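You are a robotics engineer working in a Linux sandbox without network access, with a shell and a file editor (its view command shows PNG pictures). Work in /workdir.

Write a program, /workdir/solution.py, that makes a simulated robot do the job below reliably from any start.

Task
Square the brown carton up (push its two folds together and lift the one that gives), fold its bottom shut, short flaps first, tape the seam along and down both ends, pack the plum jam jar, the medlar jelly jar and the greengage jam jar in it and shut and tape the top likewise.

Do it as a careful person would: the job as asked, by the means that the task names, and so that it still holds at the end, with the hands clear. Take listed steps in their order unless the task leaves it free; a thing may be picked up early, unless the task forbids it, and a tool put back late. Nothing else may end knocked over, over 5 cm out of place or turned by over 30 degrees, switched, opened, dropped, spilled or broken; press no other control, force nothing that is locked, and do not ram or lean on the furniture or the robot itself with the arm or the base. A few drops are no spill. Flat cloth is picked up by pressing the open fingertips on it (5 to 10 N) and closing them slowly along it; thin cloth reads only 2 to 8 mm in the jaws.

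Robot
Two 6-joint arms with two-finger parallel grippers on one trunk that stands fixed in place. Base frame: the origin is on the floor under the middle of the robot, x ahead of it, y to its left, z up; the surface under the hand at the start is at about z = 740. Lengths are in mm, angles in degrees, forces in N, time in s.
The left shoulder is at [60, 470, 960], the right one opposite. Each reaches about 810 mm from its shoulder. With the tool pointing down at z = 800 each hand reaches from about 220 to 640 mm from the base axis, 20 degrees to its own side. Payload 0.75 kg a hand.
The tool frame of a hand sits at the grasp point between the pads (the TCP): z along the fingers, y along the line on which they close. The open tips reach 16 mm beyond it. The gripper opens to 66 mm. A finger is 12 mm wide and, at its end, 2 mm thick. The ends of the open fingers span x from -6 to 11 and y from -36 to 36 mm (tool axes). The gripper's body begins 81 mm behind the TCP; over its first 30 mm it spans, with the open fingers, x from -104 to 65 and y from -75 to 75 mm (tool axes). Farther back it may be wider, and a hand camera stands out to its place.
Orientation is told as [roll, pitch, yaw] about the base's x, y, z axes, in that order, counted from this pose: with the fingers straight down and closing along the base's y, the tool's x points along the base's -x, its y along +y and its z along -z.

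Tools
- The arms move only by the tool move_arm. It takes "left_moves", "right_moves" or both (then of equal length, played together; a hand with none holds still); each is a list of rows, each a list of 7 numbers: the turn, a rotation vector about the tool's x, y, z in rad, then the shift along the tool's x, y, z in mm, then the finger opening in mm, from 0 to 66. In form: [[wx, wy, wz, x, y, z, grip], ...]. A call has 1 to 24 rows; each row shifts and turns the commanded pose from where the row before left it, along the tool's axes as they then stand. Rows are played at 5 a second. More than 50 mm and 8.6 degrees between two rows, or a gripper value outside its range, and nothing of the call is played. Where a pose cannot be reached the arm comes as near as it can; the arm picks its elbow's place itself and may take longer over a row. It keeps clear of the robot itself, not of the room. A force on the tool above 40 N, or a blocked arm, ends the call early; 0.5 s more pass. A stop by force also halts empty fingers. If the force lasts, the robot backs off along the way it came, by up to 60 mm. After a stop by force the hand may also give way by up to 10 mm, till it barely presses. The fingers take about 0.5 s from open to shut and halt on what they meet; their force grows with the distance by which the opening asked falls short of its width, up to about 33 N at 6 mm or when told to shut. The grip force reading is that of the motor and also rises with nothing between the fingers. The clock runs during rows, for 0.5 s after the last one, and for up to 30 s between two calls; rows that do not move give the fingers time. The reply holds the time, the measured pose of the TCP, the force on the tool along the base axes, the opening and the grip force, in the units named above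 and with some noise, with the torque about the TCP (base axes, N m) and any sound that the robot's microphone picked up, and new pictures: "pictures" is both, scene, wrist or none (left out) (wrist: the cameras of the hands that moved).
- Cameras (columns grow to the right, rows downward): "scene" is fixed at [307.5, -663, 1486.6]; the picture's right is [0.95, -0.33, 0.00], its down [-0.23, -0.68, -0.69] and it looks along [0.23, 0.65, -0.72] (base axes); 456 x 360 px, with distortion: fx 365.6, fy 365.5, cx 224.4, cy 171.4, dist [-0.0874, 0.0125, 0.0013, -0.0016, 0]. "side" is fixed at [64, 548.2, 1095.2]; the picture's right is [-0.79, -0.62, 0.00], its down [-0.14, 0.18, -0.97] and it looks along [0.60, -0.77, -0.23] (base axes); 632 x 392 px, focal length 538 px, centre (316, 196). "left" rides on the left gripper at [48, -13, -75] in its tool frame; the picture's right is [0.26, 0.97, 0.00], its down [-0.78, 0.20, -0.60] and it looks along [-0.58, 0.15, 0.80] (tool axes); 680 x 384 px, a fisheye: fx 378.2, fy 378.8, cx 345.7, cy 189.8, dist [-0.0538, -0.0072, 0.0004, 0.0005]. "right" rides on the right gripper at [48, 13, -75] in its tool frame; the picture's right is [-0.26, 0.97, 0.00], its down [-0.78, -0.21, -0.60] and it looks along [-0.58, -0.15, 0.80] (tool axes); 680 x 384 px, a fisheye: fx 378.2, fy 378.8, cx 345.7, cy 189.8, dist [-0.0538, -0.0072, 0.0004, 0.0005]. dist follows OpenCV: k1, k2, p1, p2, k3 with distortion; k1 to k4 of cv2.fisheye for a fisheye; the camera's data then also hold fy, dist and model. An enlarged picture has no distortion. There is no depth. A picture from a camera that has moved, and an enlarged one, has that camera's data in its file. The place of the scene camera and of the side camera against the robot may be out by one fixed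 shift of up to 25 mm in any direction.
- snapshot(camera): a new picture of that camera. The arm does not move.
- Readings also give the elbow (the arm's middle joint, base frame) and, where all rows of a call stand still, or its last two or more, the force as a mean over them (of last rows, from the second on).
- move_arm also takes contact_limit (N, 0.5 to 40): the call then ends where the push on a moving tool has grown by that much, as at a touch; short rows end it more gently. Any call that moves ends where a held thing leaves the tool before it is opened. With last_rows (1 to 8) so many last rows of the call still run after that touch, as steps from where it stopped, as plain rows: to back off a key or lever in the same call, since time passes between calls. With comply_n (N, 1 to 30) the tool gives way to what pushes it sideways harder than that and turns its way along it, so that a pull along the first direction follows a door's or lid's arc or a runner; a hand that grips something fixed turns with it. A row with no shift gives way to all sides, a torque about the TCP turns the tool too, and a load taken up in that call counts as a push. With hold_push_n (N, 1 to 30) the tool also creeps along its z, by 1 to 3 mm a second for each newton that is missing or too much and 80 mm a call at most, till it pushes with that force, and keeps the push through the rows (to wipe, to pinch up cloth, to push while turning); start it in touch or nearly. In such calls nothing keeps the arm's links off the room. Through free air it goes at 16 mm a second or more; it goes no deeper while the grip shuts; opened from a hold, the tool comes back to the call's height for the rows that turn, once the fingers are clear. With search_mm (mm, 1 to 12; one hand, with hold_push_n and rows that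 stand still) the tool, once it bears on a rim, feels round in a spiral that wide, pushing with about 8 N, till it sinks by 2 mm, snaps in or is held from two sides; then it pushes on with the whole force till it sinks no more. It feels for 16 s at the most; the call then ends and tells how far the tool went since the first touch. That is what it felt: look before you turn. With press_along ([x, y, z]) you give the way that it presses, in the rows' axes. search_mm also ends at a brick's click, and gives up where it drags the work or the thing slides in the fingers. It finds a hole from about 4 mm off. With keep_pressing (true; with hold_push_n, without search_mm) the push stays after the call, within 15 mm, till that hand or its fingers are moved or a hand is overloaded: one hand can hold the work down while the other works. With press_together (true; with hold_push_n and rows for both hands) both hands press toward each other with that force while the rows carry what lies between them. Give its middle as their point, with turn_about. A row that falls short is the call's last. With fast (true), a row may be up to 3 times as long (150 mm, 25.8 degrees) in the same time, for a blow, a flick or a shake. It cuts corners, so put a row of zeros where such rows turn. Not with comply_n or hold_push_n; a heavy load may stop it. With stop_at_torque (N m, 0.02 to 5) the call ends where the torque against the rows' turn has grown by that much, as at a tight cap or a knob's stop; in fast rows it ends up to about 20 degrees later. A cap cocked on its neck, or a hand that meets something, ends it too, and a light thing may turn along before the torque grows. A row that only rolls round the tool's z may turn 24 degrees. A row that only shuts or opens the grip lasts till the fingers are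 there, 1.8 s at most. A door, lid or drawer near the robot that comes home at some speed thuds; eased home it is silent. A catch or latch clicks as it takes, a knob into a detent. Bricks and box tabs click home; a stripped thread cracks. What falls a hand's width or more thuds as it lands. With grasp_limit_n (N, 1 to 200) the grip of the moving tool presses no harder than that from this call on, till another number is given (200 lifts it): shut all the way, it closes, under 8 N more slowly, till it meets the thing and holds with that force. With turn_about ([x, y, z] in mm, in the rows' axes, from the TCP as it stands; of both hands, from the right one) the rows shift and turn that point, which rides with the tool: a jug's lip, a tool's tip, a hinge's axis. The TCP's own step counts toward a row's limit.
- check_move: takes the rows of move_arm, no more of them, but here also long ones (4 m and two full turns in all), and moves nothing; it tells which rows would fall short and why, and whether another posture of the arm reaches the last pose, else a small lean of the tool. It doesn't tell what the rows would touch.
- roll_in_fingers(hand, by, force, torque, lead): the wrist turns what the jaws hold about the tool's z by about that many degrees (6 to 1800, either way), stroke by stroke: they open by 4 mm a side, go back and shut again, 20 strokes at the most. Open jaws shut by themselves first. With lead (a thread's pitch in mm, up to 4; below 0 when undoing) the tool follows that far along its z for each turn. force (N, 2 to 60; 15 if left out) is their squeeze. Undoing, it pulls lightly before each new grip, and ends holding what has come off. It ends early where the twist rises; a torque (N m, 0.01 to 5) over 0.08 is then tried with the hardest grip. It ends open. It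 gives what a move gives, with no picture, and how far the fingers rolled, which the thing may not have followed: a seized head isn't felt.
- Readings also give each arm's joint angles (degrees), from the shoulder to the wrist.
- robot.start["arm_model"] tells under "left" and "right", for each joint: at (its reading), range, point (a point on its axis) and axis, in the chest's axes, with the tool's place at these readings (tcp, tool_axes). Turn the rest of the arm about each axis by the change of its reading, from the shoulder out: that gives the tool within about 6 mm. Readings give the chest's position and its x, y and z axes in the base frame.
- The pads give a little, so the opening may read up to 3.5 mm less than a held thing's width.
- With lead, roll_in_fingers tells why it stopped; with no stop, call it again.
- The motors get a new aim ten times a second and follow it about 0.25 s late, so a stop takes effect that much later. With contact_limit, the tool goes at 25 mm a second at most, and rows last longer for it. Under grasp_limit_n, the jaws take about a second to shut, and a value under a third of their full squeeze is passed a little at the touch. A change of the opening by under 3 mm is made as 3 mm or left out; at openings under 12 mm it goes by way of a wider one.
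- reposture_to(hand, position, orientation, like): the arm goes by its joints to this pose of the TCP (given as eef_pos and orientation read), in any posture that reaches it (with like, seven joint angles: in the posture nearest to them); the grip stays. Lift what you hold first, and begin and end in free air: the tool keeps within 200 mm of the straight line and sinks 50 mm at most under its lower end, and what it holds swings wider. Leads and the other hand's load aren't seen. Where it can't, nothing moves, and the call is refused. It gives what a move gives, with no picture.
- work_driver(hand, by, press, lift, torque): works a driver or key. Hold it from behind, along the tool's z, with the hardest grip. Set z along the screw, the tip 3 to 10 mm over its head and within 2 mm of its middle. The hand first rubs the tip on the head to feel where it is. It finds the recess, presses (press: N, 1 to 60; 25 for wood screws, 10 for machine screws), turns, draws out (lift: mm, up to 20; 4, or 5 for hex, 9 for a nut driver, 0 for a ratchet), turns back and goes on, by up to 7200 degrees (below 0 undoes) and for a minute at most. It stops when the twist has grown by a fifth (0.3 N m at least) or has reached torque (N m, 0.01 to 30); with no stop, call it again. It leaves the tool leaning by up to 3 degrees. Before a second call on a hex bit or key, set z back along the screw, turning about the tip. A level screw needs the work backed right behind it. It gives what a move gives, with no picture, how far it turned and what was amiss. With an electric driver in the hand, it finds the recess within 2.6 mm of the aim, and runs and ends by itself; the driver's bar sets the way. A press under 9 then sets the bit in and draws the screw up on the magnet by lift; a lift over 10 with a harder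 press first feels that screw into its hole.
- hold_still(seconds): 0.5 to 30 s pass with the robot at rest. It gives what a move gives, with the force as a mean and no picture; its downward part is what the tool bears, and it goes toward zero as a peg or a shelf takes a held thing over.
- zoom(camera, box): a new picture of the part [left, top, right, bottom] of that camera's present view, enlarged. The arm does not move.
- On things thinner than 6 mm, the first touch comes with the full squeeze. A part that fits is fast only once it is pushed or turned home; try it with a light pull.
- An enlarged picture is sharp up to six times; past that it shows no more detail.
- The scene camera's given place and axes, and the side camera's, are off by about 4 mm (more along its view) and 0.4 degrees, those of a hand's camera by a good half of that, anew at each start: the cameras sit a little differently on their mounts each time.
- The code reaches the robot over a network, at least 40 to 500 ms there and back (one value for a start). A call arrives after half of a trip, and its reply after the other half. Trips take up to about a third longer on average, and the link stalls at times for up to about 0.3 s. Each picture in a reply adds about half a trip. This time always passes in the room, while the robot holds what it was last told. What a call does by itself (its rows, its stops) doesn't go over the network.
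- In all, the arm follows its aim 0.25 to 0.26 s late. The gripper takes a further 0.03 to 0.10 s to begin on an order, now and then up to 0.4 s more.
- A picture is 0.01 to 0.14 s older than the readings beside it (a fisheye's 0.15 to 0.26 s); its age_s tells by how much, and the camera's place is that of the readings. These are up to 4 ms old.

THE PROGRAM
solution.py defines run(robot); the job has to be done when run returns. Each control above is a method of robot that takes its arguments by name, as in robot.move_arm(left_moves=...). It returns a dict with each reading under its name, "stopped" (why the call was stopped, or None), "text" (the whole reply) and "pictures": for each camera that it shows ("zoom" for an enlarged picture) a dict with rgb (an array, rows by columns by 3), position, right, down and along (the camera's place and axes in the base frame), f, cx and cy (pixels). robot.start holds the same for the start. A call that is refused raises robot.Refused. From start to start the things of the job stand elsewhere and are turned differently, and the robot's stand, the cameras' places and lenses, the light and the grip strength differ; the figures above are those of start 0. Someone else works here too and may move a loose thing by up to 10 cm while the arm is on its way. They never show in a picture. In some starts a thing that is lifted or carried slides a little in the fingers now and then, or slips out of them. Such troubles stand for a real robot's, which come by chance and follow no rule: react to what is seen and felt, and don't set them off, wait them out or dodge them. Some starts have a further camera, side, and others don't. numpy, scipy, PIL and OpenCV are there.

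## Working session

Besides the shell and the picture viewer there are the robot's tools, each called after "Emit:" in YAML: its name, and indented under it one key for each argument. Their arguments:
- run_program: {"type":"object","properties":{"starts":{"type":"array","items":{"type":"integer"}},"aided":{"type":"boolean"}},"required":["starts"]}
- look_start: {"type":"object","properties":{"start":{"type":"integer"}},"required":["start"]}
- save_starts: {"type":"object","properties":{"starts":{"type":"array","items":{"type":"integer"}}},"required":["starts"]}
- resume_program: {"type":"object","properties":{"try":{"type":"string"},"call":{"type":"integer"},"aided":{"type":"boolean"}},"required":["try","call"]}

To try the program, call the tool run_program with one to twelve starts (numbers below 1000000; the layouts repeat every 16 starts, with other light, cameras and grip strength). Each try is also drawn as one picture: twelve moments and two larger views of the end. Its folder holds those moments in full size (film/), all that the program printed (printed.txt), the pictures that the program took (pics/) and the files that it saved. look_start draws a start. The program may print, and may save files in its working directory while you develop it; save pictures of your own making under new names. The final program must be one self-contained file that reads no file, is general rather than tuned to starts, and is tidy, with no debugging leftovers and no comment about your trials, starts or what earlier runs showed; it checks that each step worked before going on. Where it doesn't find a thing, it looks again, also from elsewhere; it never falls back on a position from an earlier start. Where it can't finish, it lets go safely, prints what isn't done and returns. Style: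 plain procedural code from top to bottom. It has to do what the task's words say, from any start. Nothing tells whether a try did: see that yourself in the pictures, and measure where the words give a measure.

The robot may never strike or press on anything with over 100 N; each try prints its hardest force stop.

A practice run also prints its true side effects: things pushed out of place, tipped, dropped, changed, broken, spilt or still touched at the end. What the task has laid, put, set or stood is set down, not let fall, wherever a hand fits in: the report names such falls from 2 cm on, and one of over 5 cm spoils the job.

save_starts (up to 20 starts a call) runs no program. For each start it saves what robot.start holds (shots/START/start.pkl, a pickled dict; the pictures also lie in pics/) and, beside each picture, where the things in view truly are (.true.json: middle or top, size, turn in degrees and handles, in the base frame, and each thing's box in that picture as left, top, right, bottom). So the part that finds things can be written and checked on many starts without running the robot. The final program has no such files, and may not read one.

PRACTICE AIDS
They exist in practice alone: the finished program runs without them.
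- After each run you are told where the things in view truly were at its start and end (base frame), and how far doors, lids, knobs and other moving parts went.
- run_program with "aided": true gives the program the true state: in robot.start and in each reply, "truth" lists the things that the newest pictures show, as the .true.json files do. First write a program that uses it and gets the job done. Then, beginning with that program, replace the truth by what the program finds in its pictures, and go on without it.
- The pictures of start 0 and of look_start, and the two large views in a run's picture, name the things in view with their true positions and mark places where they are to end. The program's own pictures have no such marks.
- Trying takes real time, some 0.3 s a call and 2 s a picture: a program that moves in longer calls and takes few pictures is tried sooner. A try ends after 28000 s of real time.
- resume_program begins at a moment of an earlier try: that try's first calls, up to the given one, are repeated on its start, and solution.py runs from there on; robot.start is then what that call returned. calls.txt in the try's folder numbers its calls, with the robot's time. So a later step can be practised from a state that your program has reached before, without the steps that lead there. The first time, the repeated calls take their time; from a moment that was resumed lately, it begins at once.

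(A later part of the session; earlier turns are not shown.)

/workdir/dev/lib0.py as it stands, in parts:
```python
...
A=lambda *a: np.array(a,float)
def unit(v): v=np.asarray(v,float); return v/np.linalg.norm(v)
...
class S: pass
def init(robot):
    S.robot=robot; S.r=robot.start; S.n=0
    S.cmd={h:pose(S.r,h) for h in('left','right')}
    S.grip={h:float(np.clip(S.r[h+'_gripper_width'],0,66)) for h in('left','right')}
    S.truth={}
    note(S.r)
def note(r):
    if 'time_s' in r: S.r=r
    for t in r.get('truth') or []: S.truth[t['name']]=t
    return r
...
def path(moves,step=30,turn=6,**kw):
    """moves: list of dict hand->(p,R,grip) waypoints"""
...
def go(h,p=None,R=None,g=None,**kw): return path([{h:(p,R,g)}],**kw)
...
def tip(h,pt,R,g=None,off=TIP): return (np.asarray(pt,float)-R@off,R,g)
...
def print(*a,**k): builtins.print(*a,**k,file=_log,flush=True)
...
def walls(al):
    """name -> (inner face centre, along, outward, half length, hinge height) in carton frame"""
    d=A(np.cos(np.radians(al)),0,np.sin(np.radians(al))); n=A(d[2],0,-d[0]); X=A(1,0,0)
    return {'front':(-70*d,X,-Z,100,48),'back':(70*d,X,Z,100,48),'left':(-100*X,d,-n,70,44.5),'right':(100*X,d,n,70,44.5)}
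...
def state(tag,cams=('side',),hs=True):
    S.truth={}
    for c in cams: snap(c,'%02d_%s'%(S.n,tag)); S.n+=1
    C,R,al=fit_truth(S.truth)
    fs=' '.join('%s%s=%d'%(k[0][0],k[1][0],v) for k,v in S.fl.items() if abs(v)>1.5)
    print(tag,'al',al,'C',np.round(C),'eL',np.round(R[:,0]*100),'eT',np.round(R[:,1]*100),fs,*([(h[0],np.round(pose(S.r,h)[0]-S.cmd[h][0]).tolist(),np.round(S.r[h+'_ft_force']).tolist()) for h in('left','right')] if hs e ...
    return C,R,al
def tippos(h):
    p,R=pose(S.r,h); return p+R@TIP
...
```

```bash
cd /workdir; cat dev/lib0.py
```

```text
import numpy as np, pickle, json, cv2
from PIL import Image
from scipy.spatial.transform import Rotation as Rot
np.set_printoptions(precision=1,suppress=True,linewidth=200)
R0=np.diag([-1.,1.,-1.])
A=lambda *a: np.array(a,float)
def unit(v): v=np.asarray(v,float); return v/np.linalg.norm(v)
def rv(v): return Rot.from_rotvec(v).as_matrix()
def rot(ax,deg): return rv(unit(ax)*np.radians(deg))
def logR(R): return Rot.from_matrix(R).as_rotvec()
def rpy(r,p,y): return Rot.from_euler('xyz',[r,p,y],degrees=True).as_matrix()@R0
def frame(z,y):
    z=unit(z); y=unit(np.asarray(y,float)-z*np.dot(y,z)); return np.column_stack([np.cross(y,z),y,z])
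def pose(r,h):
    return np.array(r[h+'_eef_pos'],float), rpy(*r[h+'_orientation'])
class S: pass
def init(robot):
    S.robot=robot; S.r=robot.start; S.n=0
    S.cmd={h:pose(S.r,h) for h in('left','right')}
    S.grip={h:float(np.clip(S.r[h+'_gripper_width'],0,66)) for h in('left','right')}
    S.truth={}
    note(S.r)
def note(r):
    if 'time_s' in r: S.r=r
    for t in r.get('truth') or []: S.truth[t['name']]=t
    return r
def rows_to(p0,R0_,p1,R1,n,g0,g1):
    w=logR(R0_.T@R1)/n; out=[]; R=R0_
    for i in range(n):
        out.append(list(w)+list(R.T@(p1-p0)/n)+[g1]); R=R@rv(w)
    return out
def path(moves,step=30,turn=6,**kw):
    """moves: list of dict hand->(p,R,grip) waypoints"""
    hands=sorted({h for m in moves for h in m})
    rows={h:[] for h in hands}; track={h:[] for h in hands}
    cur={h:S.cmd[h] for h in hands}; g=dict(S.grip)
    for m in moves:
        n=1; tg={}
        for h in hands:
            t=m.get(h,(None,None,None)); t=tuple(t)+(None,)*(3-len(t))
            p=cur[h][0] if t[0] is None else np.asarray(t[0],float); R=cur[h][1] if t[1] is None else t[1]
            if t[2] is not None: g[h]=t[2]
            tg[h]=(p,R)
            n=max(n,int(np.ceil(np.linalg.norm(p-cur[h][0])/step-1e-6)),int(np.ceil(np.degrees(np.linalg.norm(logR(cur[h][1].T@R)))/turn-1e-6)))
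        for h in hands:
            rows[h]+=rows_to(*cur[h],*tg[h],n,g[h],g[h]); cur[h]=tg[h]
    N=len(rows[hands[0]])
    for i in range(0,N,24):
        r=note(S.robot.move_arm(**{h+'_moves':[[float(x) for x in q] for q in rows[h][i:i+24]] for h in hands},**kw))
        if r['stopped']:
            'as was asked' in r['stopped'] or print('STOPPED',r['stopped'][:110])
            for h in hands: S.cmd[h]=pose(r,h); S.grip[h]=g[h]
            if 'as was asked' not in r['stopped']:
                for h in S.cmd: S.cmd[h]=pose(r,h)
            return r
    for h in hands: S.cmd[h]=cur[h]; S.grip[h]=g[h]
    return r
def go(h,p=None,R=None,g=None,**kw): return path([{h:(p,R,g)}],**kw)
def rep(h,tag=''):
    p,R=pose(S.r,h); c,Rc=S.cmd[h]
    print(f"{tag} t={S.r['time_s']} {h} p={p} err={p-c} rerr={np.degrees(logR(R@Rc.T))} F={np.array(S.r[h+'_ft_force'])} w={S.r[h+'_gripper_width']} q={np.array(S.r[h+'_joint angles'])}")
def snap(cam,name=None):
    r=note(S.robot.snapshot(camera=cam)); p=r['pictures'][cam]
    if name: Image.fromarray(p['rgb']).save(name+'.png'); pickle.dump((p,{k:v for k,v in S.r.items() if k!='pictures'},dict(S.truth)),open(name+'.pkl','wb'))
    return p
def zoom(cam,box,name=None):
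    r=note(S.robot.zoom(camera=cam,box=[int(b) for b in box])); p=r['pictures']['zoom']
    if name: Image.fromarray(p['rgb']).save(name+'.png'); pickle.dump((p,{k:v for k,v in S.r.items() if k!='pictures'},dict(S.truth)),open(name+'.pkl','wb'))
    return p
def project(c,P):
    P=np.atleast_2d(P)-c['position']; X=np.stack([P@c['right'],P@c['down'],P@c['along']],-1)
    fx=c['f']; fy=c.get('fy',fx); m=c.get('model')
    if m=='fisheye':
        r=np.hypot(X[:,0],X[:,1])+1e-9; th=np.arctan2(r,X[:,2]); k=c['dist']; t2=th*th
        d=th*(1+t2*(k[0]+t2*(k[1]+t2*(k[2]+t2*k[3])))); x=X[:,0]/r*d; y=X[:,1]/r*d
    else:
        x=X[:,0]/X[:,2]; y=X[:,1]/X[:,2]
        if m=='radial':
            k1,k2,p1,p2,k3=c['dist']; r2=x*x+y*y; s=1+r2*(k1+r2*(k2+r2*k3))
            x,y=x*s+2*p1*x*y+p2*(r2+2*x*x), y*s+p1*(r2+2*y*y)+2*p2*x*y
    return np.stack([fx*x+c['cx'],fy*y+c['cy']],-1)
def zoom_at(cam,P,rad,name):
    c=S.robot.start['pictures'][cam] if cam in S.robot.start.get('pictures',{}) and cam in('scene','side') else S.cams[cam]
    u=project(c,P)[0]; d=np.linalg.norm(np.asarray(P)-c['position']); k=c['f']*rad/d; H,W=c['rgb'].shape[:2]
    return zoom(cam,[max(0,u[0]-k*W/H),max(0,u[1]-k),min(W,u[0]+k*W/H),min(H,u[1]+k)],name)
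SH={'left':A(60,470,960),'right':A(60,-470,960)}; SG={'left':-1,'right':1}
LO=A(-175,-104,2,-175,-105,-175); HI=A(175,70,178,175,126,175)
RT=np.array([[0,0,1.],[0,1,0],[-1,0,0]])
L1=np.hypot(300,60); OF=np.degrees(np.arctan2(60,300)); L2=300.; L3=199.8
def Rx(d): c,s=np.cos(np.radians(d)),np.sin(np.radians(d)); return np.array([[1,0,0],[0,c,-s],[0,s,c]])
def Ry(d): c,s=np.cos(np.radians(d)),np.sin(np.radians(d)); return np.array([[c,0,s],[0,1,0],[-s,0,c]])
def Rz(d): c,s=np.cos(np.radians(d)),np.sin(np.radians(d)); return np.array([[c,-s,0],[s,c,0],[0,0,1]])
def joints(r,h): return np.array(r[h+'_joint angles'],float)[[0,1,3,4,5,6]]
def fk(h,q,full=False):
    s=SG[h]; R=Rz(s*q[0]); e=SH[h]+R@Ry(q[1])@A(60,0,300)
    R=R@Ry(q[1]+q[2]-90); w=e+R[:,0]*L2
    R=R@Rx(s*q[3])@Ry(q[4])@Rx(s*q[5]); p=w+R[:,0]*L3
    return (p,R@RT,e,w) if full else (p,R@RT)
def ik(h,p,R,near=None):
    """returns q, margin(deg; <0 infeasible)"""
    s=SG[h]; w=p-R[:,2]*L3-SH[h]; q1=np.degrees(np.arctan2(w[1],w[0])); r=np.hypot(w[0],w[1]); d=np.linalg.norm(w)
    over=max(0,d-(L1+L2-1)); d=min(d,L1+L2-1)
    a=np.degrees(np.arccos((L1*L1+d*d-L2*L2)/(2*L1*d))); b=np.degrees(np.arccos((L1*L1+L2*L2-d*d)/(2*L1*L2)))
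    q2=np.degrees(np.arctan2(r,w[2]))-a-OF; q3=180-b+OF
    M=(Rz(q1)@Ry(q2+q3-90)).T@R@RT.T
    best=None
    for sg in(1,-1):
        q5=sg*np.degrees(np.arccos(np.clip(M[0,0],-1,1)))
        q4=np.degrees(np.arctan2(sg*M[1,0],-sg*M[2,0])); q6=np.degrees(np.arctan2(sg*M[0,1],sg*M[0,2]))
        q=A(s*q1,q2,q3,s*q4,q5,s*q6); m=min(np.min(q-LO),np.min(HI-q),q3-OF-8)-over
        c=-m if near is None else np.abs(q-near).max()
        if near is None: c=abs(q4)
        if best is None or c<best[0]: best=(c,q,m)
    return best[1],best[2]
CAM={'right':(A(48,13,-75),unit([-0.58,-0.15,0.80])),'left':(A(48,-13,-75),unit([-0.58,0.15,0.80]))}
def look_pose(h,target,direction,dist):
    d=unit(direction); cam,al=CAM[h]; best=None
    b=unit(np.cross(al,[1,0,0])); T=np.column_stack([al,b,np.cross(al,b)])
    b2=unit(np.cross(d,[.31,.2,.1])); W=np.column_stack([d,b2,np.cross(d,b2)])
    for a in range(0,360,10):
        R=rot(d,a)@W@T.T; p=target-d*dist-R@cam; q,m=ik(h,p,R)
        sc=min(m,15)-0.02*np.abs(q-joints(S.r,h)).sum()-max(0,830-p[2])
        if best is None or sc>best[0]: best=(sc,p,R,q,m)
    return best[1:]
def jgo(h,q,g=None,**kw):
    q0=ik(h,*S.cmd[h],near=joints(S.r,h))[0]; n=int(np.abs(q-q0).max()/4)+1
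    return path([{h:fk(h,q0+(q-q0)*(i+1)/n)+(g,)} for i in range(n)],step=45,turn=8,**kw)
TIP=A(2.5,0,16)
def tip(h,pt,R,g=None,off=TIP): return (np.asarray(pt,float)-R@off,R,g)
def angles():
    T=S.truth; o=''
    for k in ['left wall','right wall','back wall']+[a+' '+b+' flap' for b in('bottom','top') for a in('left','right','front','back')]:
        t=T.get('brown carton '+k); o+=' %s=%s'%(''.join(w[0] for w in k.split()[:2]),'?' if t is None else int(t['now']))
    c=T.get('brown carton',{}); i=T.get('brown carton inside',{})
    return o+' c=%s yaw=%s tilt=%s in=%s'%(c.get('centre'),c.get('yaw'),c.get('tilt'),i.get('top'))
def obs(tag,cam='scene',hs=('left','right')):
    S.truth={}; snap(cam,'%02d_%s'%(S.n,tag)); S.n+=1
    print(tag,'t',S.r['time_s'],angles())
    for h in hs: print('    ',h[0],'err',pose(S.r,h)[0]-S.cmd[h][0],'F',np.array(S.r[h+'_ft_force']),'w',S.r[h+'_gripper_width'])
Z=A(0,0,1)
def check(h,p,R):
    q,m=ik(h,p,R,near=joints(S.r,h))
    if m<1: print('UNREACH',h,p,q,m)
    return q
import builtins
_log=open('log.txt','w')
def print(*a,**k): builtins.print(*a,**k,file=_log,flush=True)
def lowest(R,g):
    pts=np.array([[x,y*(g/2+2),16] for x in(-6,11) for y in(-1,1)]); return (pts@R.T)[:,2].min()
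def touch(h,d,dist,lim=4,step=3):
    r=go(h,S.cmd[h][0]+unit(d)*dist,step=step,contact_limit=lim); p,R=pose(r,h)
    print('touch',h,p,'low %.1f'%(p[2]+lowest(R,S.grip[h])),'F',r[h+'_ft_force'],r['stopped'] is not None)
    return p
def down(h,z=740):
    for i in range(4):
        p,R=S.cmd[h]; low=p[2]+lowest(R,S.grip[h])
        go(h,p-Z*(low-z+10),step=3,contact_limit=5); p,R=pose(S.r,h); low=p[2]+lowest(R,S.grip[h])
        if low<z+3: break
    print('down',h,i,'low %.1f'%low); return low
_obs=obs
def o1(tag,cam='side'):
    S.truth={}; snap(cam,'%02d_%s'%(S.n,tag)); S.n+=1; T=S.truth; c=T.get('brown carton',{})
    w=[T['brown carton '+k+' wall']['now'] for k in('left','right','back') if 'brown carton '+k+' wall' in T]
    print(tag,w[:1],c.get('centre'),c.get('yaw'),c.get('tilt'),*[(h[0],np.round(pose(S.r,h)[0]-S.cmd[h][0]).tolist(),np.round(S.r[h+'_ft_force']).tolist()) for h in('left','right')])
def flat_truth():
    S.truth={}; snap('side'); 
    if 'brown carton' not in S.truth: snap('scene')
    t=S.truth['brown carton']; yaw=t['yaw']; eL=Rz(yaw)[:,0]; c=A(*t['centre'][:2],740)
    return c-100*eL,eL,Rz(yaw)[:,1],yaw
def drag_flat(mid,yaw1):
    FL,eL,eT,yaw=flat_truth(); R=frame(-Z,-eT); p=FL+240*eL
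    go('right',*tip('right',p+60*Z,R,66)); go('right',*tip('right',p+30*Z,R),step=10); down('right',752); go('right',S.cmd['right'][0]-4*Z)
    go('right',A(*(A(*mid,0)+70*Rz(yaw1)[:,0])[:2],S.cmd['right'][0][2])-A(1,1,0)*(Rz(yaw1-yaw)@R@TIP),Rz(yaw1-yaw)@R,step=8,turn=2)
    go('right',S.cmd['right'][0]+50*Z)
from scipy.optimize import least_squares
def walls(al):
    """name -> (inner face centre, along, outward, half length, hinge height) in carton frame"""
    d=A(np.cos(np.radians(al)),0,np.sin(np.radians(al))); n=A(d[2],0,-d[0]); X=A(1,0,0)
    return {'front':(-70*d,X,-Z,100,48),'back':(70*d,X,Z,100,48),'left':(-100*X,d,-n,70,44.5),'right':(100*X,d,n,70,44.5)}
def parts(al,fl):
    out={}; Y=A(0,1,0)
    for k,(c,a,n,hl,hh) in walls(al).items():
        m=c+1.75*n; out['brown carton' if k=='front' else 'brown carton %s wall'%k]=(m,a*hl,Y*hh,n,None)
        for e,s in(('top',1),('bottom',-1)):
            t=np.radians(fl.get((k,e),0)); d=s*Y*np.cos(t)-n*np.sin(t); pv=m+s*hh*Y
            out['brown carton %s %s flap'%(k,e)]=(pv+35.3*d,a*(hl-5),d*35.3,n*np.cos(t)+s*Y*np.sin(t),pv)
    return out
def fit_truth(T):
    al=getattr(S,'al',2); fl=getattr(S,'fl',{})
    for n,t in T.items():
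        w=n.split()
        if n.endswith('wall'): al=180-t['now'] if 'back' in n else t['now']
        if n.endswith('flap'): fl[(w[2],w[3])]=t['now']
    P=parts(al,fl); a=[];b=[]
    for n,t in T.items():
        if n in P:
            a.append(P[n][0]); b.append(t['centre'])
            if P[n][4] is not None: a.append(P[n][4]); b.append(t['pivot'])
    if 'brown carton inside' in T:
        d=walls(al)['front'][0]; a.append(d+A(0,-42,70)); b.append(T['brown carton inside']['top'])
    a=np.array(a); b=np.array(b); R=Rot.align_vectors(b-b.mean(0),a-a.mean(0))[0].as_matrix()
    S.al=al; S.fl=fl; S.C=b.mean(0)-R@a.mean(0); S.R=R
    return S.C,R,al
def state(tag,cams=('side',),hs=True):
    S.truth={}
    for c in cams: snap(c,'%02d_%s'%(S.n,tag)); S.n+=1
    C,R,al=fit_truth(S.truth)
    fs=' '.join('%s%s=%d'%(k[0][0],k[1][0],v) for k,v in S.fl.items() if abs(v)>1.5)
    print(tag,'al',al,'C',np.round(C),'eL',np.round(R[:,0]*100),'eT',np.round(R[:,1]*100),fs,*([(h[0],np.round(pose(S.r,h)[0]-S.cmd[h][0]).tolist(),np.round(S.r[h+'_ft_force']).tolist()) for h in('left','right')] if hs else []))
    return C,R,al
def tippos(h):
    p,R=pose(S.r,h); return p+R@TIP
def both(L,R,**kw): return path([{'left':L,'right':R}],**kw)
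```

```bash
cd /workdir; cat dev/e2.py; cat dev/show.sh dev/last.sh dev/mont.py
```

```text
def run(robot):
    init(robot)
    drag_flat((340,-70),-90)
    FL,eL,eT,yaw=flat_truth(); CR=FL+200*eL
    def Rt(s,t): return frame(s*eL*np.sin(np.radians(t))-Z*np.cos(np.radians(t)),s*eT)
    RL=Rt(1,51); RR=Rt(-1,41)
    RL=RL@Rz(90) if ik('left',FL+20*Z,RL@Rz(90))[1]>ik('left',FL+20*Z,RL@Rz(-90))[1] else RL@Rz(-90)
    pl=FL-14*eL; pr=CR+168*eL
    path([{'left':tip('left',pl+120*Z,RL,0),'right':tip('right',pr+80*Z,RR,50)}])
    path([{'left':tip('left',pl+25*Z,RL),'right':tip('right',pr+25*Z,RR)}],step=10)
    down('left'); down('right'); go('left',S.cmd['left'][0]-3*Z); rep('left'); rep('right')
    go('right',S.cmd['right'][0]-55*eL-1*Z,step=4)
    path([{'right':(S.cmd['right'][0]-20*eL+20*Z,),'left':(S.cmd['left'][0]+6*eL,)}],step=4); o1('touch')
    go('right',S.cmd['right'][0]+30*Z,step=3); o1('lift')
    pl=pose(S.r,'left'); FL=pl[0]+pl[1]@TIP; FL[2]=740; CR=FL+200*eL; print(FL)
    prev=15
    for a in (25,40,60,80,90,100):
        mv=[]
        for b in np.arange(prev+5,a+1,5):
            f=CR+140*(eL*np.cos(np.radians(b))+Z*np.sin(np.radians(b)))-(8+25*max(0,1-b/50))*eL+14*Z-14*Z*min(1,b/80)
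            mv.append({'right':tip('right',f,RR)})
        path(mv,step=6); prev=a; o1('a%d'%a)
    go('right',S.cmd['right'][0]+40*eL,step=5); o1('rel')
    go('right',S.cmd['right'][0]+50*eL-15*Z,step=5); o1('rel')
    note(robot.hold_still(seconds=10)); o1('rel10')
. /workdir/dev/last.sh; pwd; cat log.txt | sed 's/\.0\b//g; s/[][(),'"'"']//g; s/\. / /g; s/  */ /g' | cut -c1-${1:-170}
cd /workdir/runs/$(ls /workdir/runs | sort -n | tail -1)
import sys,glob
from PIL import Image, ImageDraw
# usage: mont.py cols scale files...
cols=int(sys.argv[1]); sc=float(sys.argv[2]); fs=sys.argv[3:]
ims=[Image.open(f).convert('RGB') for f in fs]
ims=[i.resize((int(i.width*sc),int(i.height*sc)),Image.LANCZOS) for i in ims]
w=max(i.width for i in ims); h=max(i.height for i in ims)
M=Image.new('RGB',(w*cols,h*((len(ims)+cols-1)//cols)))
for k,i in enumerate(ims):
    d=ImageDraw.Draw(i); t=fs[k].split('/')[-1][:-4]; d.rectangle([0,0,6*len(t)+4,12],fill='black'); d.text((2,0),t,fill='yellow'); M.paste(i,((k%cols)*w,(k//cols)*h))
M.save('/workdir/v/a.png')
```

```bash
cd /workdir; ls runs; ls runs/012_start4 runs/012_start4/* | head -60; cat shots/4/pics/000_scene.true.json | head -c 5000
```

```text
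002_start12
003_start12
004_start12
005_start2
006_start2
007_start2
008_start2
009_start15
010_start15
011_start4
012_start4
013_start4
runs/012_start4/00_touch.pkl
runs/012_start4/00_touch.png
runs/012_start4/01_lift.pkl
runs/012_start4/01_lift.png
runs/012_start4/02_a25.pkl
runs/012_start4/02_a25.png
runs/012_start4/03_a40.pkl
runs/012_start4/03_a40.png
runs/012_start4/04_a60.pkl
runs/012_start4/04_a60.png
runs/012_start4/05_a80.pkl
runs/012_start4/05_a80.png
runs/012_start4/06_a90.pkl
runs/012_start4/06_a90.png
runs/012_start4/07_a100.pkl
runs/012_start4/07_a100.png
runs/012_start4/08_rel.pkl
runs/012_start4/08_rel.png
runs/012_start4/09_rel.pkl
runs/012_start4/09_rel.png
runs/012_start4/10_rel10.pkl
runs/012_start4/10_rel10.png
runs/012_start4/calls.txt
runs/012_start4/film.png
runs/012_start4/log.txt
runs/012_start4/printed.txt
runs/012_start4/solution.py

runs/012_start4:
00_touch.pkl
00_touch.png
01_lift.pkl
01_lift.png
02_a25.pkl
02_a25.png
03_a40.pkl
03_a40.png
04_a60.pkl
04_a60.png
05_a80.pkl
05_a80.png
06_a90.pkl
06_a90.png
07_a100.pkl
07_a100.png
08_rel.pkl
08_rel.png
09_rel.pkl
09_rel.png
10_rel10.pkl
10_rel10.png
calls.txt
film
film.png
log.txt
pics
printed.txt
solution.py

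runs/012_start4/film:
{"time_s": 0.0, "things": [{"name": "brown carton", "centre": [395.0, 4.0, 742.0], "size": [200.0, 96.0, 4.0], "yaw": -79.0, "tilt": 0, "foot_top_z": [740.0, 743.0]}, {"name": "plum jam jar", "centre": [576.0, 185.0, 772.0], "size": [51.0, 51.0, 64.0], "yaw": -12.0, "tilt": 0, "foot_top_z": [740.0, 804.0], "box": [157, 188, 166, 209]}, {"name": "brown carton inside", "top": [353.0, -4.0, 813.0], "size": [188.0, 128.0], "yaw": -79.0}, {"name": "medlar jelly jar", "centre": [343.0, 278.0, 772.0], "size": [51.0, 51.0, 64.0], "yaw": -140.0, "tilt": 0, "foot_top_z": [740.0, 804.0], "box": [183, 236, 195, 258]}, {"name": "greengage jam jar", "centre": [433.0, 246.0, 772.0], "size": [51.0, 51.0, 64.0], "yaw": 154.0, "tilt": 0, "foot_top_z": [740.0, 804.0], "box": [172, 219, 187, 239]}, {"name": "brown carton left bottom flap", "centre": [310.0, 18.0, 748.0], "handles": [[288.0, -9.0, 749.0]], "moves": "turns", "axis": [0.19, -0.98, 0.03], "pivot": [345.0, 25.0, 748.0], "now": 0.0, "shut_open": [90.0, 0.0], "box": [230, 198, 264, 230]}, {"name": "brown carton front bottom flap", "centre": [312.0, -12.0, 742.0], "handles": [[279.0, 15.0, 742.0]], "moves": "turns", "axis": [-0.19, 0.98, 0.0], "pivot": [347.0, -5.0, 742.0], "now": 0.0, "shut_open": [90.0, 0.0], "box": [231, 197, 272, 231]}, {"name": "brown carton left wall", "centre": [389.0, 33.0, 748.0], "moves": "turns", "axis": [-0.98, -0.19, 0.0], "pivot": [402.0, -35.0, 749.0], "now": 2.0, "shut_open": [90.0, 0.0], "box": [211, 189, 248, 223]}, {"name": "brown carton back bottom flap", "centre": [339.0, -149.0, 751.0], "handles": [[318.0, -186.0, 751.0]], "moves": "turns", "axis": [0.19, -0.98, 0.0], "pivot": [374.0, -143.0, 751.0], "now": 0.0, "shut_open": [90.0, 0.0], "box": [249, 167, 288, 205]}, {"name":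 "brown carton back wall", "centre": [421.0, -134.0, 751.0], "moves": "turns", "axis": [-0.98, -0.19, 0.0], "pivot": [440.0, -232.0, 749.0], "now": 178.0, "shut_open": [90.0, 0.0], "box": [226, 158, 272, 198]}, {"name": "brown carton left top flap", "centre": [467.0, 49.0, 748.0], "handles": [[494.0, 54.0, 748.0]], "moves": "turns", "axis": [-0.19, 0.98, -0.03], "pivot": [432.0, 42.0, 748.0], "now": 0.0, "shut_open": [90.0, 0.0], "box": [207, 183, 227, 205]}, {"name": "brown carton front top flap", "centre": [477.0, 20.0, 742.0], "handles": [[504.0, 25.0, 742.0]], "moves": "turns", "axis": [0.19, -0.98, 0.0], "pivot": [442.0, 13.0, 742.0], "now": 0.0, "shut_open": [90.0, 0.0]}, {"name": "brown carton right bottom flap", "centre": [348.0, -178.0, 744.0], "handles": [[317.0, -161.0, 743.0]], "moves": "turns", "axis": [-0.19, 0.98, -0.03], "pivot": [383.0, -171.0, 744.0], "now": -0.0, "shut_open": [90.0, 0.0]}, {"name": "brown carton right wall", "centre": [427.0, -163.0, 744.0], "moves": "turns", "axis": [-0.98, -0.19, 0.0], "pivot": [414.0, -94.0, 743.0], "now": 2.0, "shut_open": [90.0, 0.0]}, {"name": "brown carton back top flap", "centre": [503.0, -118.0, 751.0], "handles": [[530.0, -113.0, 751.0]], "moves": "turns", "axis": [-0.19, 0.98, 0.0], "pivot": [468.0, -124.0, 751.0], "now": 0.0, "shut_open": [90.0, 0.0], "box": [212, 157, 250, 188]}, {"name": "brown carton right top flap", "centre": [505.0, -148.0, 744.0], "handles": [[532.0, -143.0, 744.0]], "moves": "turns", "axis": [0.19, -0.98, 0.03], "pivot": [470.0, -155.0, 744.0], "now": -0.0, "shut_open": [90.0, 0.0]}]}
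```

View /workdir/start0/pics/000_scene.png

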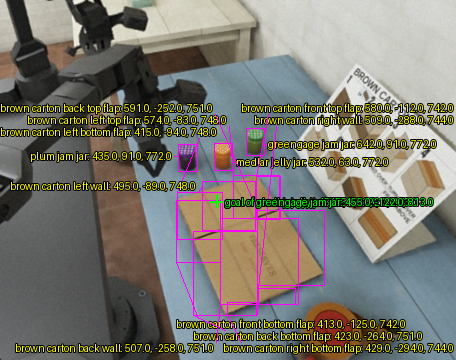

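```bash
cd /workdir; R=runs/012_start4; python3 dev/mont.py 3 0.75 $R/00_touch.png $R/02_a25.png $R/04_a60.png $R/06_a90.png $R/07_a100.png $R/10_rel10.png; cat $R/log.txt | cut -c1-200; cat $R/calls.txt | tail -30 | cut -c1-100
```

```text
down right 0 low 750.9
down left 0 low 739.5
down right 0 low 736.4
 t=26.6 left p=[429.3 104.8 751.2] err=[ 0.3 -0.1  2.9] rerr=[ 0.  -0.2 -0.2] F=[1.  0.7 1.8] w=0.0 q=[ 27.9  50.2   0.   89.4  69.5  53.6 -39.4]
 t=26.6 right p=[ 323.3 -281.6  755.7] err=[0. 0. 0.] rerr=[0.  0.  0.1] F=[-0.4 -0.5 -0.7] w=50.2 q=[  14.8   26.8    0.   143.9  109.5   37.6 -166.8]
STOPPED stopped in row 12 (right hand): the force on the tool passed its limit at 42 N (the readings are from after th
touch [2.0] [401.0, 1.0, 744.0] -104.0 1 ('l', [3.0, 6.0, 0.0], [-1.0, 6.0, 3.0]) ('r', [-4.0, -16.0, -10.0], [-3.0, -7.0, -4.0])
lift [2.0] [403.0, 2.0, 754.0] -104.0 7 ('l', [4.0, 6.0, 0.0], [-1.0, 6.0, 2.0]) ('r', [0.0, -12.0, -6.0], [2.0, -5.0, -4.0])
[433.9 101.6 740. ]
a25 [24.7] [412.0, 10.0, 742.0] -104.0 0 ('l', [12.0, 16.0, -0.0], [-1.0, 11.0, 4.0]) ('r', [6.0, -29.0, -10.0], [-4.0, -14.0, 1.0])
a40 [39.5] [412.0, 10.0, 742.0] -104.0 0 ('l', [12.0, 16.0, -0.0], [0.0, 10.0, 3.0]) ('r', [5.0, -20.0, -7.0], [-2.0, -11.0, 3.0])
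a60 [59.7] [410.0, 10.0, 743.0] -102.0 0 ('l', [13.0, 16.0, -0.0], [0.0, 9.0, 2.0]) ('r', [4.0, -15.0, -1.0], [-2.0, -8.0, 5.0])
a80 [84.1] [409.0, 8.0, 744.0] -102.0 1 ('l', [11.0, 13.0, -0.0], [2.0, 6.0, 0.0]) ('r', [2.0, -8.0, 6.0], [-3.0, -6.0, 9.0])
a90 [100.3] [401.0, -5.0, 745.0] -101.0 2 ('l', [1.0, 2.0, -0.0], [-0.0, 2.0, -0.0]) ('r', [-2.0, -8.0, 3.0], [-3.0, -4.0, 4.0])
a100 [115.0] [404.0, -16.0, 748.0] -102.0 4 ('l', [10.0, 11.0, 0.0], [1.0, 6.0, 1.0]) ('r', [1.0, -12.0, -0.0], [-5.0, -9.0, 5.0])
rel [97.9] [399.0, -9.0, 744.0] -100.0 1 ('l', [-2.0, -2.0, 0.0], [-1.0, 1.0, 0.0]) ('r', [-3.0, -5.0, -8.0], [4.0, 3.0, -2.0])
rel [74.5] [399.0, -10.0, 743.0] -100.0 1 ('l', [-3.0, -3.0, 0.0], [-1.0, 1.0, 1.0]) ('r', [-3.0, -5.0, -6.0], [4.0, 3.0, -3.0])
rel10 [74.4] [399.0, -10.0, 743.0] -100.0 1 ('l', [-3.0, -3.0, -0.0], [0.0, 1.0, -0.0]) ('r', [-4.0, -6.0, -6.0], [2.0, 2.0, -2.0])
7 13.9 s move_arm
8 14.1 s snapshot
9 16.7 s move_arm
10 19.5 s move_arm
11 22.6 s move_arm
12 25.6 s move_arm
13 26.6 s move_arm
14 29.6 s move_arm
15 32.0 s move_arm
16 32.2 s snapshot
17 35.2 s move_arm
18 35.4 s snapshot
19 38.0 s move_arm
20 38.2 s snapshot
21 40.4 s move_arm
22 40.6 s snapshot
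23 43.2 s move_arm
24 43.4 s snapshot
25 46.2 s move_arm
26 46.4 s snapshot
27 48.6 s move_arm
28 48.9 s snapshot
29 51.0 s move_arm
30 51.3 s snapshot
31 53.8 s move_arm
32 54.0 s snapshot
33 57.2 s move_arm
34 57.4 s snapshot
35 68.4 s hold_still
36 68.6 s snapshot
```

View /workdir/v/a.png

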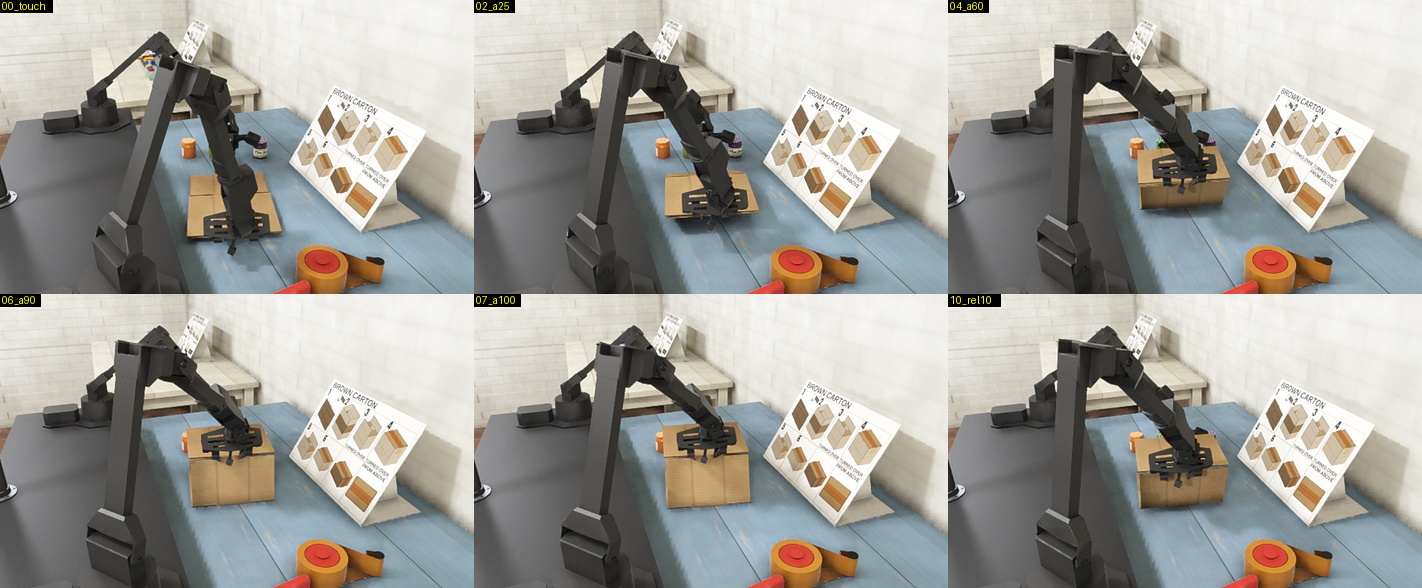

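```bash
cd /workdir; cat > dev/e4.py <<'EOF'
def run(robot):
    init(robot)
    C,R,al=state('s',('scene','side'))
    eL=unit(R[:,0]*A(1,1,0)); FR=C+R@(walls(al)['front'][0]+A(100,0,0)); FR[2]=743
    t=tippos('right'); v=t-FR; rad=np.hypot(v@eL,v[2]); b0=np.degrees(np.arctan2(v[2],v@eL)); off=v-eL*(v@eL)-Z*v[2]
    print(rad,b0)
    RR=S.cmd['right'][1]
    def arc(b,r): return FR+off+r*(eL*np.cos(np.radians(b))+Z*np.sin(np.radians(b)))
    path([{'right':tip('right',arc(b0+b,rad-b*.3),RR)} for b in(5,10,15)],step=6); state('b15')
    go('left',S.cmd['left'][0]-30*eL+6*Z,step=5); state('l30')
    go('left',S.cmd['left'][0]-60*eL+120*Z,step=15); state('lfar')
    for b in (25,35,45):
        path([{'right':tip('right',arc(b0+c,rad-6),RR)} for c in(b-5,b)],step=6); state('b%d'%b)
    path([{'right':tip('right',arc(b0+c,rad-3),RR)} for c in range(40,-30,-5)],step=8); state('back')
    go('right',S.cmd['right'][0]+60*eL,step=8); state('rel')
EOF
cat dev/lib0.py dev/e4.py > solution.py
```

```text
(no output)
```

Emit:
resume_program:
  try: "012_start4"
  call: 28
  aided: true

```text
start 4: the program ran to its end; ended at 75 s after 19 calls; force stops 1, the hardest at 42 N; side effects: jam carton back is still touched; picture: runs/014_start4/film.png
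truly, at the start (base frame, mm): brown carton middle [395.0, 4.0, 742.0], turned -79.0 degrees; plum jam jar middle [576.0, 185.0, 772.0], turned -12.0 degrees; brown carton inside top [353.0, -4.0, 813.0], turned -79.0 degrees; medlar jelly jar middle [343.0, 278.0, 772.0], turned -140.0 degrees; greengage jam jar middle [433.0, 246.0, 772.0], turned 154.0 degrees; brown carton left bottom flap middle [310.0, 18.0, 748.0], turned to 0.0 degrees (shut 90.0, open 0.0); brown carton front bottom flap middle [312.0, -12.0, 742.0], turned to 0.0 degrees (shut 90.0, open 0.0); brown carton left wall middle [389.0, 33.0, 748.0], turned to 2.0 degrees (shut 90.0, open 0.0); brown carton back bottom flap middle [339.0, -149.0, 751.0], turned to 0.0 degrees (shut 90.0, open 0.0); brown carton back wall middle [421.0, -134.0, 751.0], turned to 178.0 degrees (shut 90.0, open 0.0); brown carton left top flap middle [467.0, 49.0, 748.0], turned to 0.0 degrees (shut 90.0, open 0.0); brown carton front top flap middle [477.0, 20.0, 742.0], turned to 0.0 degrees (shut 90.0, open 0.0); brown carton right bottom flap middle [348.0, -178.0, 744.0], turned to -0.0 degrees (shut 90.0, open 0.0); brown carton right wall middle [427.0, -163.0, 744.0], turned to 2.0 degrees (shut 90.0, open 0.0); brown carton back top flap middle [503.0, -118.0, 751.0], turned to 0.0 degrees (shut 90.0, open 0.0); brown carton right top flap middle [505.0, -148.0, 744.0], turned to -0.0 degrees (shut 90.0, open 0.0)
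truly, at the end (base frame, mm): brown carton middle [410.0, 12.0, 744.0], turned -103.0 degrees; plum jam jar middle [588.0, 198.0, 772.0], turned -12.0 degrees; brown carton inside top [369.0, 23.0, 816.0], turned -103.0 degrees; medlar jelly jar middle [343.0, 278.0, 772.0], turned -140.0 degrees; greengage jam jar middle [422.0, 259.0, 772.0], turned 161.0 degrees; brown carton left wall middle [442.0, 152.0, 798.0], turned to 125.8 degrees (shut 90.0, open 0.0); brown carton back wall middle [429.0, 94.0, 859.0], turned to 54.2 degrees (shut 90.0, open 0.0); brown carton left bottom flap middle [364.0, 170.0, 798.0], turned to -0.0 degrees (shut 90.0, open 0.0); brown carton left top flap middle [520.0, 135.0, 798.0], turned to -0.0 degrees (shut 90.0, open 0.0); brown carton back bottom flap middle [347.0, 113.0, 859.0], turned to 0.0 degrees (shut 90.0, open 0.0); brown carton back top flap middle [510.0, 76.0, 859.0], turned to 0.0 degrees (shut 90.0, open 0.0); brown carton right wall middle [397.0, -46.0, 805.0], turned to 125.8 degrees (shut 90.0, open 0.0); brown carton right bottom flap middle [319.0, -28.0, 805.0], turned to 0.0 degrees (shut 90.0, open 0.0); brown carton right top flap middle [475.0, -63.0, 805.0], turned to 0.0 degrees (shut 90.0, open 0.0); brown carton front bottom flap middle [328.0, 30.0, 744.0], turned to 0.4 degrees (shut 90.0, open 0.0); brown carton front top flap middle [492.0, -7.0, 744.0], turned to 0.2 degrees (shut 90.0, open 0.0)
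truly, parts that move: brown carton left bottom flap turns from 90 (shut) to 0 (open) degrees: 0 at the start, 0 to 0 on the way, -0 at the end; brown carton front bottom flap turns from 90 (shut) to 0 (open) degrees: 0 at the start, 0 to 0.4 on the way, 0.4 at the end; brown carton left wall turns from 90 (shut) to 0 (open) degrees: 2 at the start, 2 to 135 on the way, 125.8 at the end; brown carton back bottom flap turns from 90 (shut) to 0 (open) degrees: 0 at the start, 0 to 0 on the way, 0 at the end; brown carton back wall turns from 90 (shut) to 0 (open) degrees: 178 at the start, 45 to 178 on the way, 54.2 at the end; brown carton left top flap turns from 90 (shut) to 0 (open) degrees: 0 at the start, 0 to 0 on the way, -0 at the end; brown carton front top flap turns from 90 (shut) to 0 (open) degrees: 0 at the start, 0 to 0.2 on the way, 0.2 at the end; brown carton right bottom flap turns from 90 (shut) to 0 (open) degrees: -0 at the start, -0 to -0 on the way, 0 at the end
```

```bash
cd /workdir; sh dev/show.sh
```

```text
/workdir/runs/014_start4
s al 100.4 C 403 6 816 eL -19 -98 -3 eT 98 -19 0 l 0 0 0 -0 3 -1 r 0 0 0 -3 -5 4
140.5147810628687 94.55655101319306
b15 al 129.2 C 408 4 814 eL -21 -97 -12 eT 98 -21 0 l 10 10 0 2 6 1 r 3 -7 -6 -5 -9 2
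l30 al 128.6 C 401 9 812 eL -18 -98 -10 eT 98 -18 1 l -7 -10 -6 5 -3 -2 r -2 -0 -5 -2 -5 1
lfar al 121.6 C 404 13 803 eL -20 -98 0 eT 98 -20 0 l -2 -8 -9 5 -3 -3 r -1 1 -4 -2 -3 2
b25 al 129.3 C 407 24 798 eL -20 -98 -0 eT 98 -20 -0 l -3 -8 -9 5 -2 -2 r -1 -1 -4 -3 -4 2
b35 al 135 C 411 39 793 eL -21 -98 -0 eT 98 -21 -0 l -3 -8 -8 5 -1 -3 r 0 -0 -0 -3 -5 5
b45 al 135 C 421 60 793 eL -22 -98 -0 eT 98 -22 -0 l -3 -8 -8 5 -2 -2 r 6 3 15 -5 -9 17
back al 126 C 419 53 802 eL -22 -97 3 eT 98 -22 -0 l -3 -8 -7 4 -1 -2 r -1 4 -10 4 4 -2
rel al 125.8 C 419 53 801 eL -22 -97 2 eT 98 -22 0 l -4 -8 -6 2 -0 -0 r -1 4 -7 4 2 -2
```

```bash
cd /workdir; R=runs/014_start4; ls $R; python3 dev/mont.py 3 0.75 $R/02_b15.png $R/04_lfar.png $R/06_b35.png $R/07_b45.png $R/08_back.png $R/09_rel.png
```

```text
00_s.pkl
00_s.png
01_s.pkl
01_s.png
02_b15.pkl
02_b15.png
03_l30.pkl
03_l30.png
04_lfar.pkl
04_lfar.png
05_b25.pkl
05_b25.png
06_b35.pkl
06_b35.png
07_b45.pkl
07_b45.png
08_back.pkl
08_back.png
09_rel.pkl
09_rel.png
calls.txt
film
film.png
log.txt
pics
printed.txt
solution.py
```

View /workdir/v/a.png

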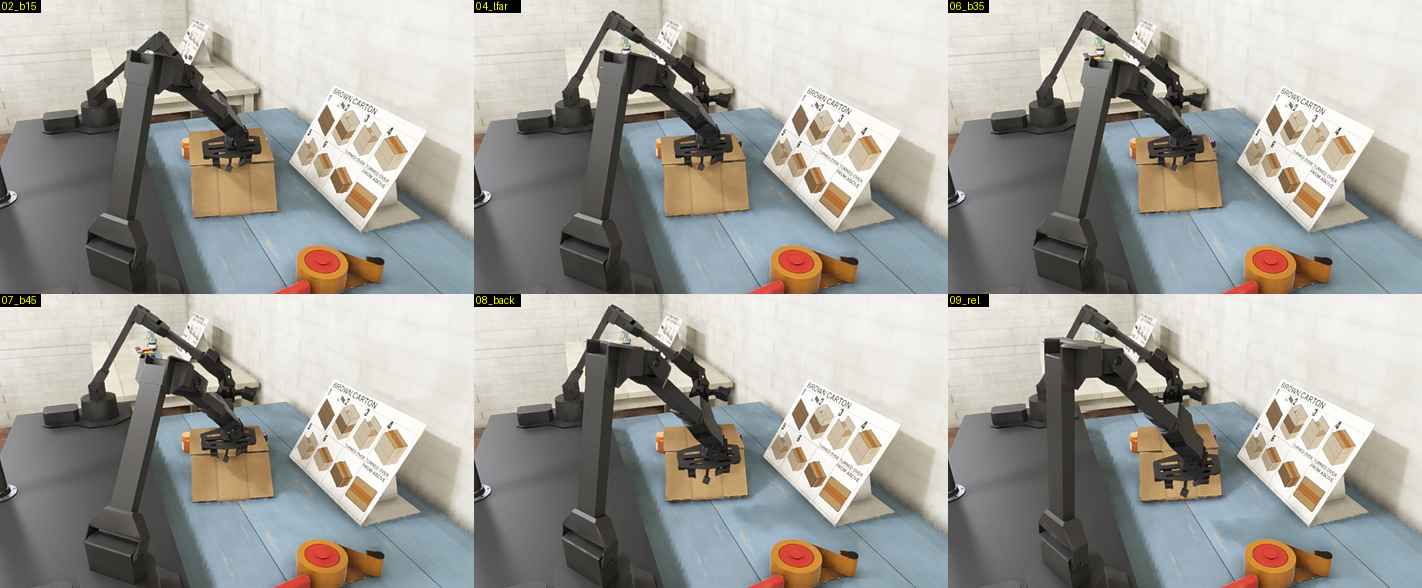

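```bash
cd /workdir; tail -3 runs/014_start4/calls.txt; cat > dev/e5.py <<'EOF'
def run(robot):
    init(robot)
    C,R,al=state('s',('scene','side')); print(tippos('left'),tippos('right'))
    go('left',S.cmd['left'][0]+60*Z,step=10); state('lup')
    go('left',S.cmd['left'][0]+A(0,100,30),step=20); state('lup')
    note(robot.hold_still(seconds=20)); state('wait')
EOF
cat dev/lib0.py dev/e5.py > solution.py
```

```text
45 72.0 s snapshot
46 74.5 s move_arm
47 74.8 s snapshot
```

Emit:
resume_program:
  try: "014_start4"
  call: 47
  aided: true

```text
start 4: the program ran to its end; ended at 102 s after 8 calls; force stops 0; side effects: none; picture: runs/015_start4/film.png
truly, at the start (base frame, mm): brown carton middle [395.0, 4.0, 742.0], turned -79.0 degrees; plum jam jar middle [576.0, 185.0, 772.0], turned -12.0 degrees; brown carton inside top [353.0, -4.0, 813.0], turned -79.0 degrees; medlar jelly jar middle [343.0, 278.0, 772.0], turned -140.0 degrees; greengage jam jar middle [433.0, 246.0, 772.0], turned 154.0 degrees; brown carton left bottom flap middle [310.0, 18.0, 748.0], turned to 0.0 degrees (shut 90.0, open 0.0); brown carton front bottom flap middle [312.0, -12.0, 742.0], turned to 0.0 degrees (shut 90.0, open 0.0); brown carton left wall middle [389.0, 33.0, 748.0], turned to 2.0 degrees (shut 90.0, open 0.0); brown carton back bottom flap middle [339.0, -149.0, 751.0], turned to 0.0 degrees (shut 90.0, open 0.0); brown carton back wall middle [421.0, -134.0, 751.0], turned to 178.0 degrees (shut 90.0, open 0.0); brown carton left top flap middle [467.0, 49.0, 748.0], turned to 0.0 degrees (shut 90.0, open 0.0); brown carton front top flap middle [477.0, 20.0, 742.0], turned to 0.0 degrees (shut 90.0, open 0.0); brown carton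 right bottom flap middle [348.0, -178.0, 744.0], turned to -0.0 degrees (shut 90.0, open 0.0); brown carton right wall middle [427.0, -163.0, 744.0], turned to 2.0 degrees (shut 90.0, open 0.0); brown carton back top flap middle [503.0, -118.0, 751.0], turned to 0.0 degrees (shut 90.0, open 0.0); brown carton right top flap middle [505.0, -148.0, 744.0], turned to -0.0 degrees (shut 90.0, open 0.0)
truly, at the end (base frame, mm): brown carton middle [410.0, 12.0, 742.0], turned -103.0 degrees; medlar jelly jar middle [343.0, 278.0, 772.0], turned -140.0 degrees; greengage jam jar middle [422.0, 259.0, 772.0], turned 161.0 degrees; brown carton right wall middle [388.0, -87.0, 814.0], turned to 90.1 degrees (shut 90.0, open 0.0); brown carton right bottom flap middle [310.0, -70.0, 814.0], turned to 0.0 degrees (shut 90.0, open 0.0); brown carton right top flap middle [466.0, -105.0, 814.0], turned to 0.0 degrees (shut 90.0, open 0.0); brown carton back wall middle [410.0, 12.0, 885.0], turned to 89.9 degrees (shut 90.0, open 0.0); brown carton left wall middle [432.0, 111.0, 814.0], turned to 90.1 degrees (shut 90.0, open 0.0); brown carton left bottom flap middle [355.0, 129.0, 814.0], turned to -0.0 degrees (shut 90.0, open 0.0); brown carton back bottom flap middle [328.0, 31.0, 885.0], turned to 0.0 degrees (shut 90.0, open 0.0); brown carton back top flap middle [492.0, -6.0, 885.0], turned to 0.0 degrees (shut 90.0, open 0.0); brown carton left top flap middle [510.0, 94.0, 814.0], turned to -0.0 degrees (shut 90.0, open 0.0); brown carton front bottom flap middle [328.0, 30.0, 742.0], turned to 0.4 degrees (shut 90.0, open 0.0); red tape gun middle [439.0, -441.0, 769.0], turned 10.0 degrees; brown carton front top flap middle [492.0, -7.0, 742.0], turned to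 0.2 degrees (shut 90.0, open 0.0); leaflet middle [754.0, -100.0, 873.0], turned -90.0 degrees
truly, parts that move: brown carton left bottom flap turns from 90 (shut) to 0 (open) degrees: 0 at the start, 0 to 0 on the way, -0 at the end; brown carton front bottom flap turns from 90 (shut) to 0 (open) degrees: 0 at the start, 0 to 0.4 on the way, 0.4 at the end; brown carton left wall turns from 90 (shut) to 0 (open) degrees: 2 at the start, 2 to 135 on the way, 90.1 at the end; brown carton back bottom flap turns from 90 (shut) to 0 (open) degrees: 0 at the start, 0 to 0 on the way, 0 at the end; brown carton back wall turns from 90 (shut) to 0 (open) degrees: 178 at the start, 45 to 178 on the way, 89.9 at the end; brown carton left top flap turns from 90 (shut) to 0 (open) degrees: 0 at the start, 0 to 0 on the way, -0 at the end; brown carton front top flap turns from 90 (shut) to 0 (open) degrees: 0 at the start, 0 to 0.2 on the way, 0.2 at the end; brown carton right bottom flap turns from 90 (shut) to 0 (open) degrees: -0 at the start, -0 to -0 on the way, 0 at the end
```

```bash
cd /workdir; sh dev/show.sh
```

```text
/workdir/runs/015_start4
s al 125.8 C 419 53 801 eL -22 -97 2 eT 98 -22 -0 l 0 0 0 2 -0 -2 r 0 0 0 4 2 -2
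442.5 177.5 861.2 359.9 -204.9 864.6
lup al 90.1 C 410 12 814 eL -22 -98 0 eT 98 -22 0 l -2 0 -6 1 -1 -3 r -0 -0 0 4 2 -3
lup al 90.1 C 410 12 814 eL -22 -98 0 eT 98 -22 0 l 2 0 0 6 -1 -1 r -1 -0 0 3 1 -2
wait al 90.1 C 410 12 814 eL -22 -98 0 eT 98 -22 0 l 0 1 2 2 0 -0 r -1 -1 2 1 1 -2
```

```bash
cd /workdir
python3 - <<'EOF'
import json,glob
for s in range(16):
    T={}
    for f in glob.glob(f'shots/{s}/pics/*.true.json'):
        for t in json.load(open(f))['things']: T[t['name']]=t
    o=f'{s:2d} '
    for n,t in T.items():
        if n.startswith('brown carton '): continue
        o+=' %s(%d,%d|%d)'%(n.split()[0][:4],t['centre'][0],t['centre'][1],t.get('yaw',0))
    print(o, 'side' if glob.glob(f'shots/{s}/pics/*side.png') else '')
    if s==4: print(T.get('leaflet'),T.get('red tape gun'))
EOF
python3 dev/mont.py 4 0.8 $(for i in $(seq 0 15); do ls shots/$i/pics/*scene.png; done)
```

```text
 0  brow(497,-119|-86) plum(435,91|158) medl(532,63|121) gree(642,91|161) side
 1  brow(379,-160|-85) plum(295,57|-99) medl(396,198|4) gree(448,3|-42) side
 2  brow(429,-66|-78) plum(284,167|-147) medl(421,375|125) gree(491,258|-63) leaf(753,-96|-97) side
 3  brow(455,-180|-90) plum(611,124|173) medl(398,19|-171) gree(532,57|177) side
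 4  brow(395,4|-79) plum(576,185|-12) medl(343,278|-140) gree(433,246|154) side
None None
 5  brow(355,-180|-90) plum(555,-36|58) medl(570,92|-178) gree(350,116|142) side
 6  brow(268,-156|-92) plum(379,238|-120) medl(323,158|-87) gree(417,37|110) leaf(610,-202|-86) side
 7  plum(353,208|-123) medl(597,-11|117) gree(318,62|75) side
 8  brow(244,-193|-90) plum(376,-17|174) medl(478,169|-24) gree(324,157|-11) red(419,-515|22) leaf(729,-209|-93) side
 9  brow(405,-180|-90) plum(334,20|50) medl(402,155|-104) gree(612,-48|80) side
10  brow(400,-66|-82) plum(335,126|-27) medl(233,108|-91) gree(471,122|98) side
11  plum(545,98|-124) medl(399,36|-115) gree(354,118|81) side
12  brow(476,-116|-98) plum(483,85|6) medl(362,207|-20) gree(559,124|-9) red(495,-454|33) side
13  brow(359,-215|-6) plum(404,-14|19) medl(434,85|-146) gree(553,38|-20) red(405,-503|-7) leaf(746,-266|-80) side
14  brow(281,-178|-83) plum(507,77|62) medl(393,205|174) gree(342,19|-60) side
15  brow(305,-30|-90) plum(423,109|-175) medl(442,321|-161) gree(529,125|-35) side
```

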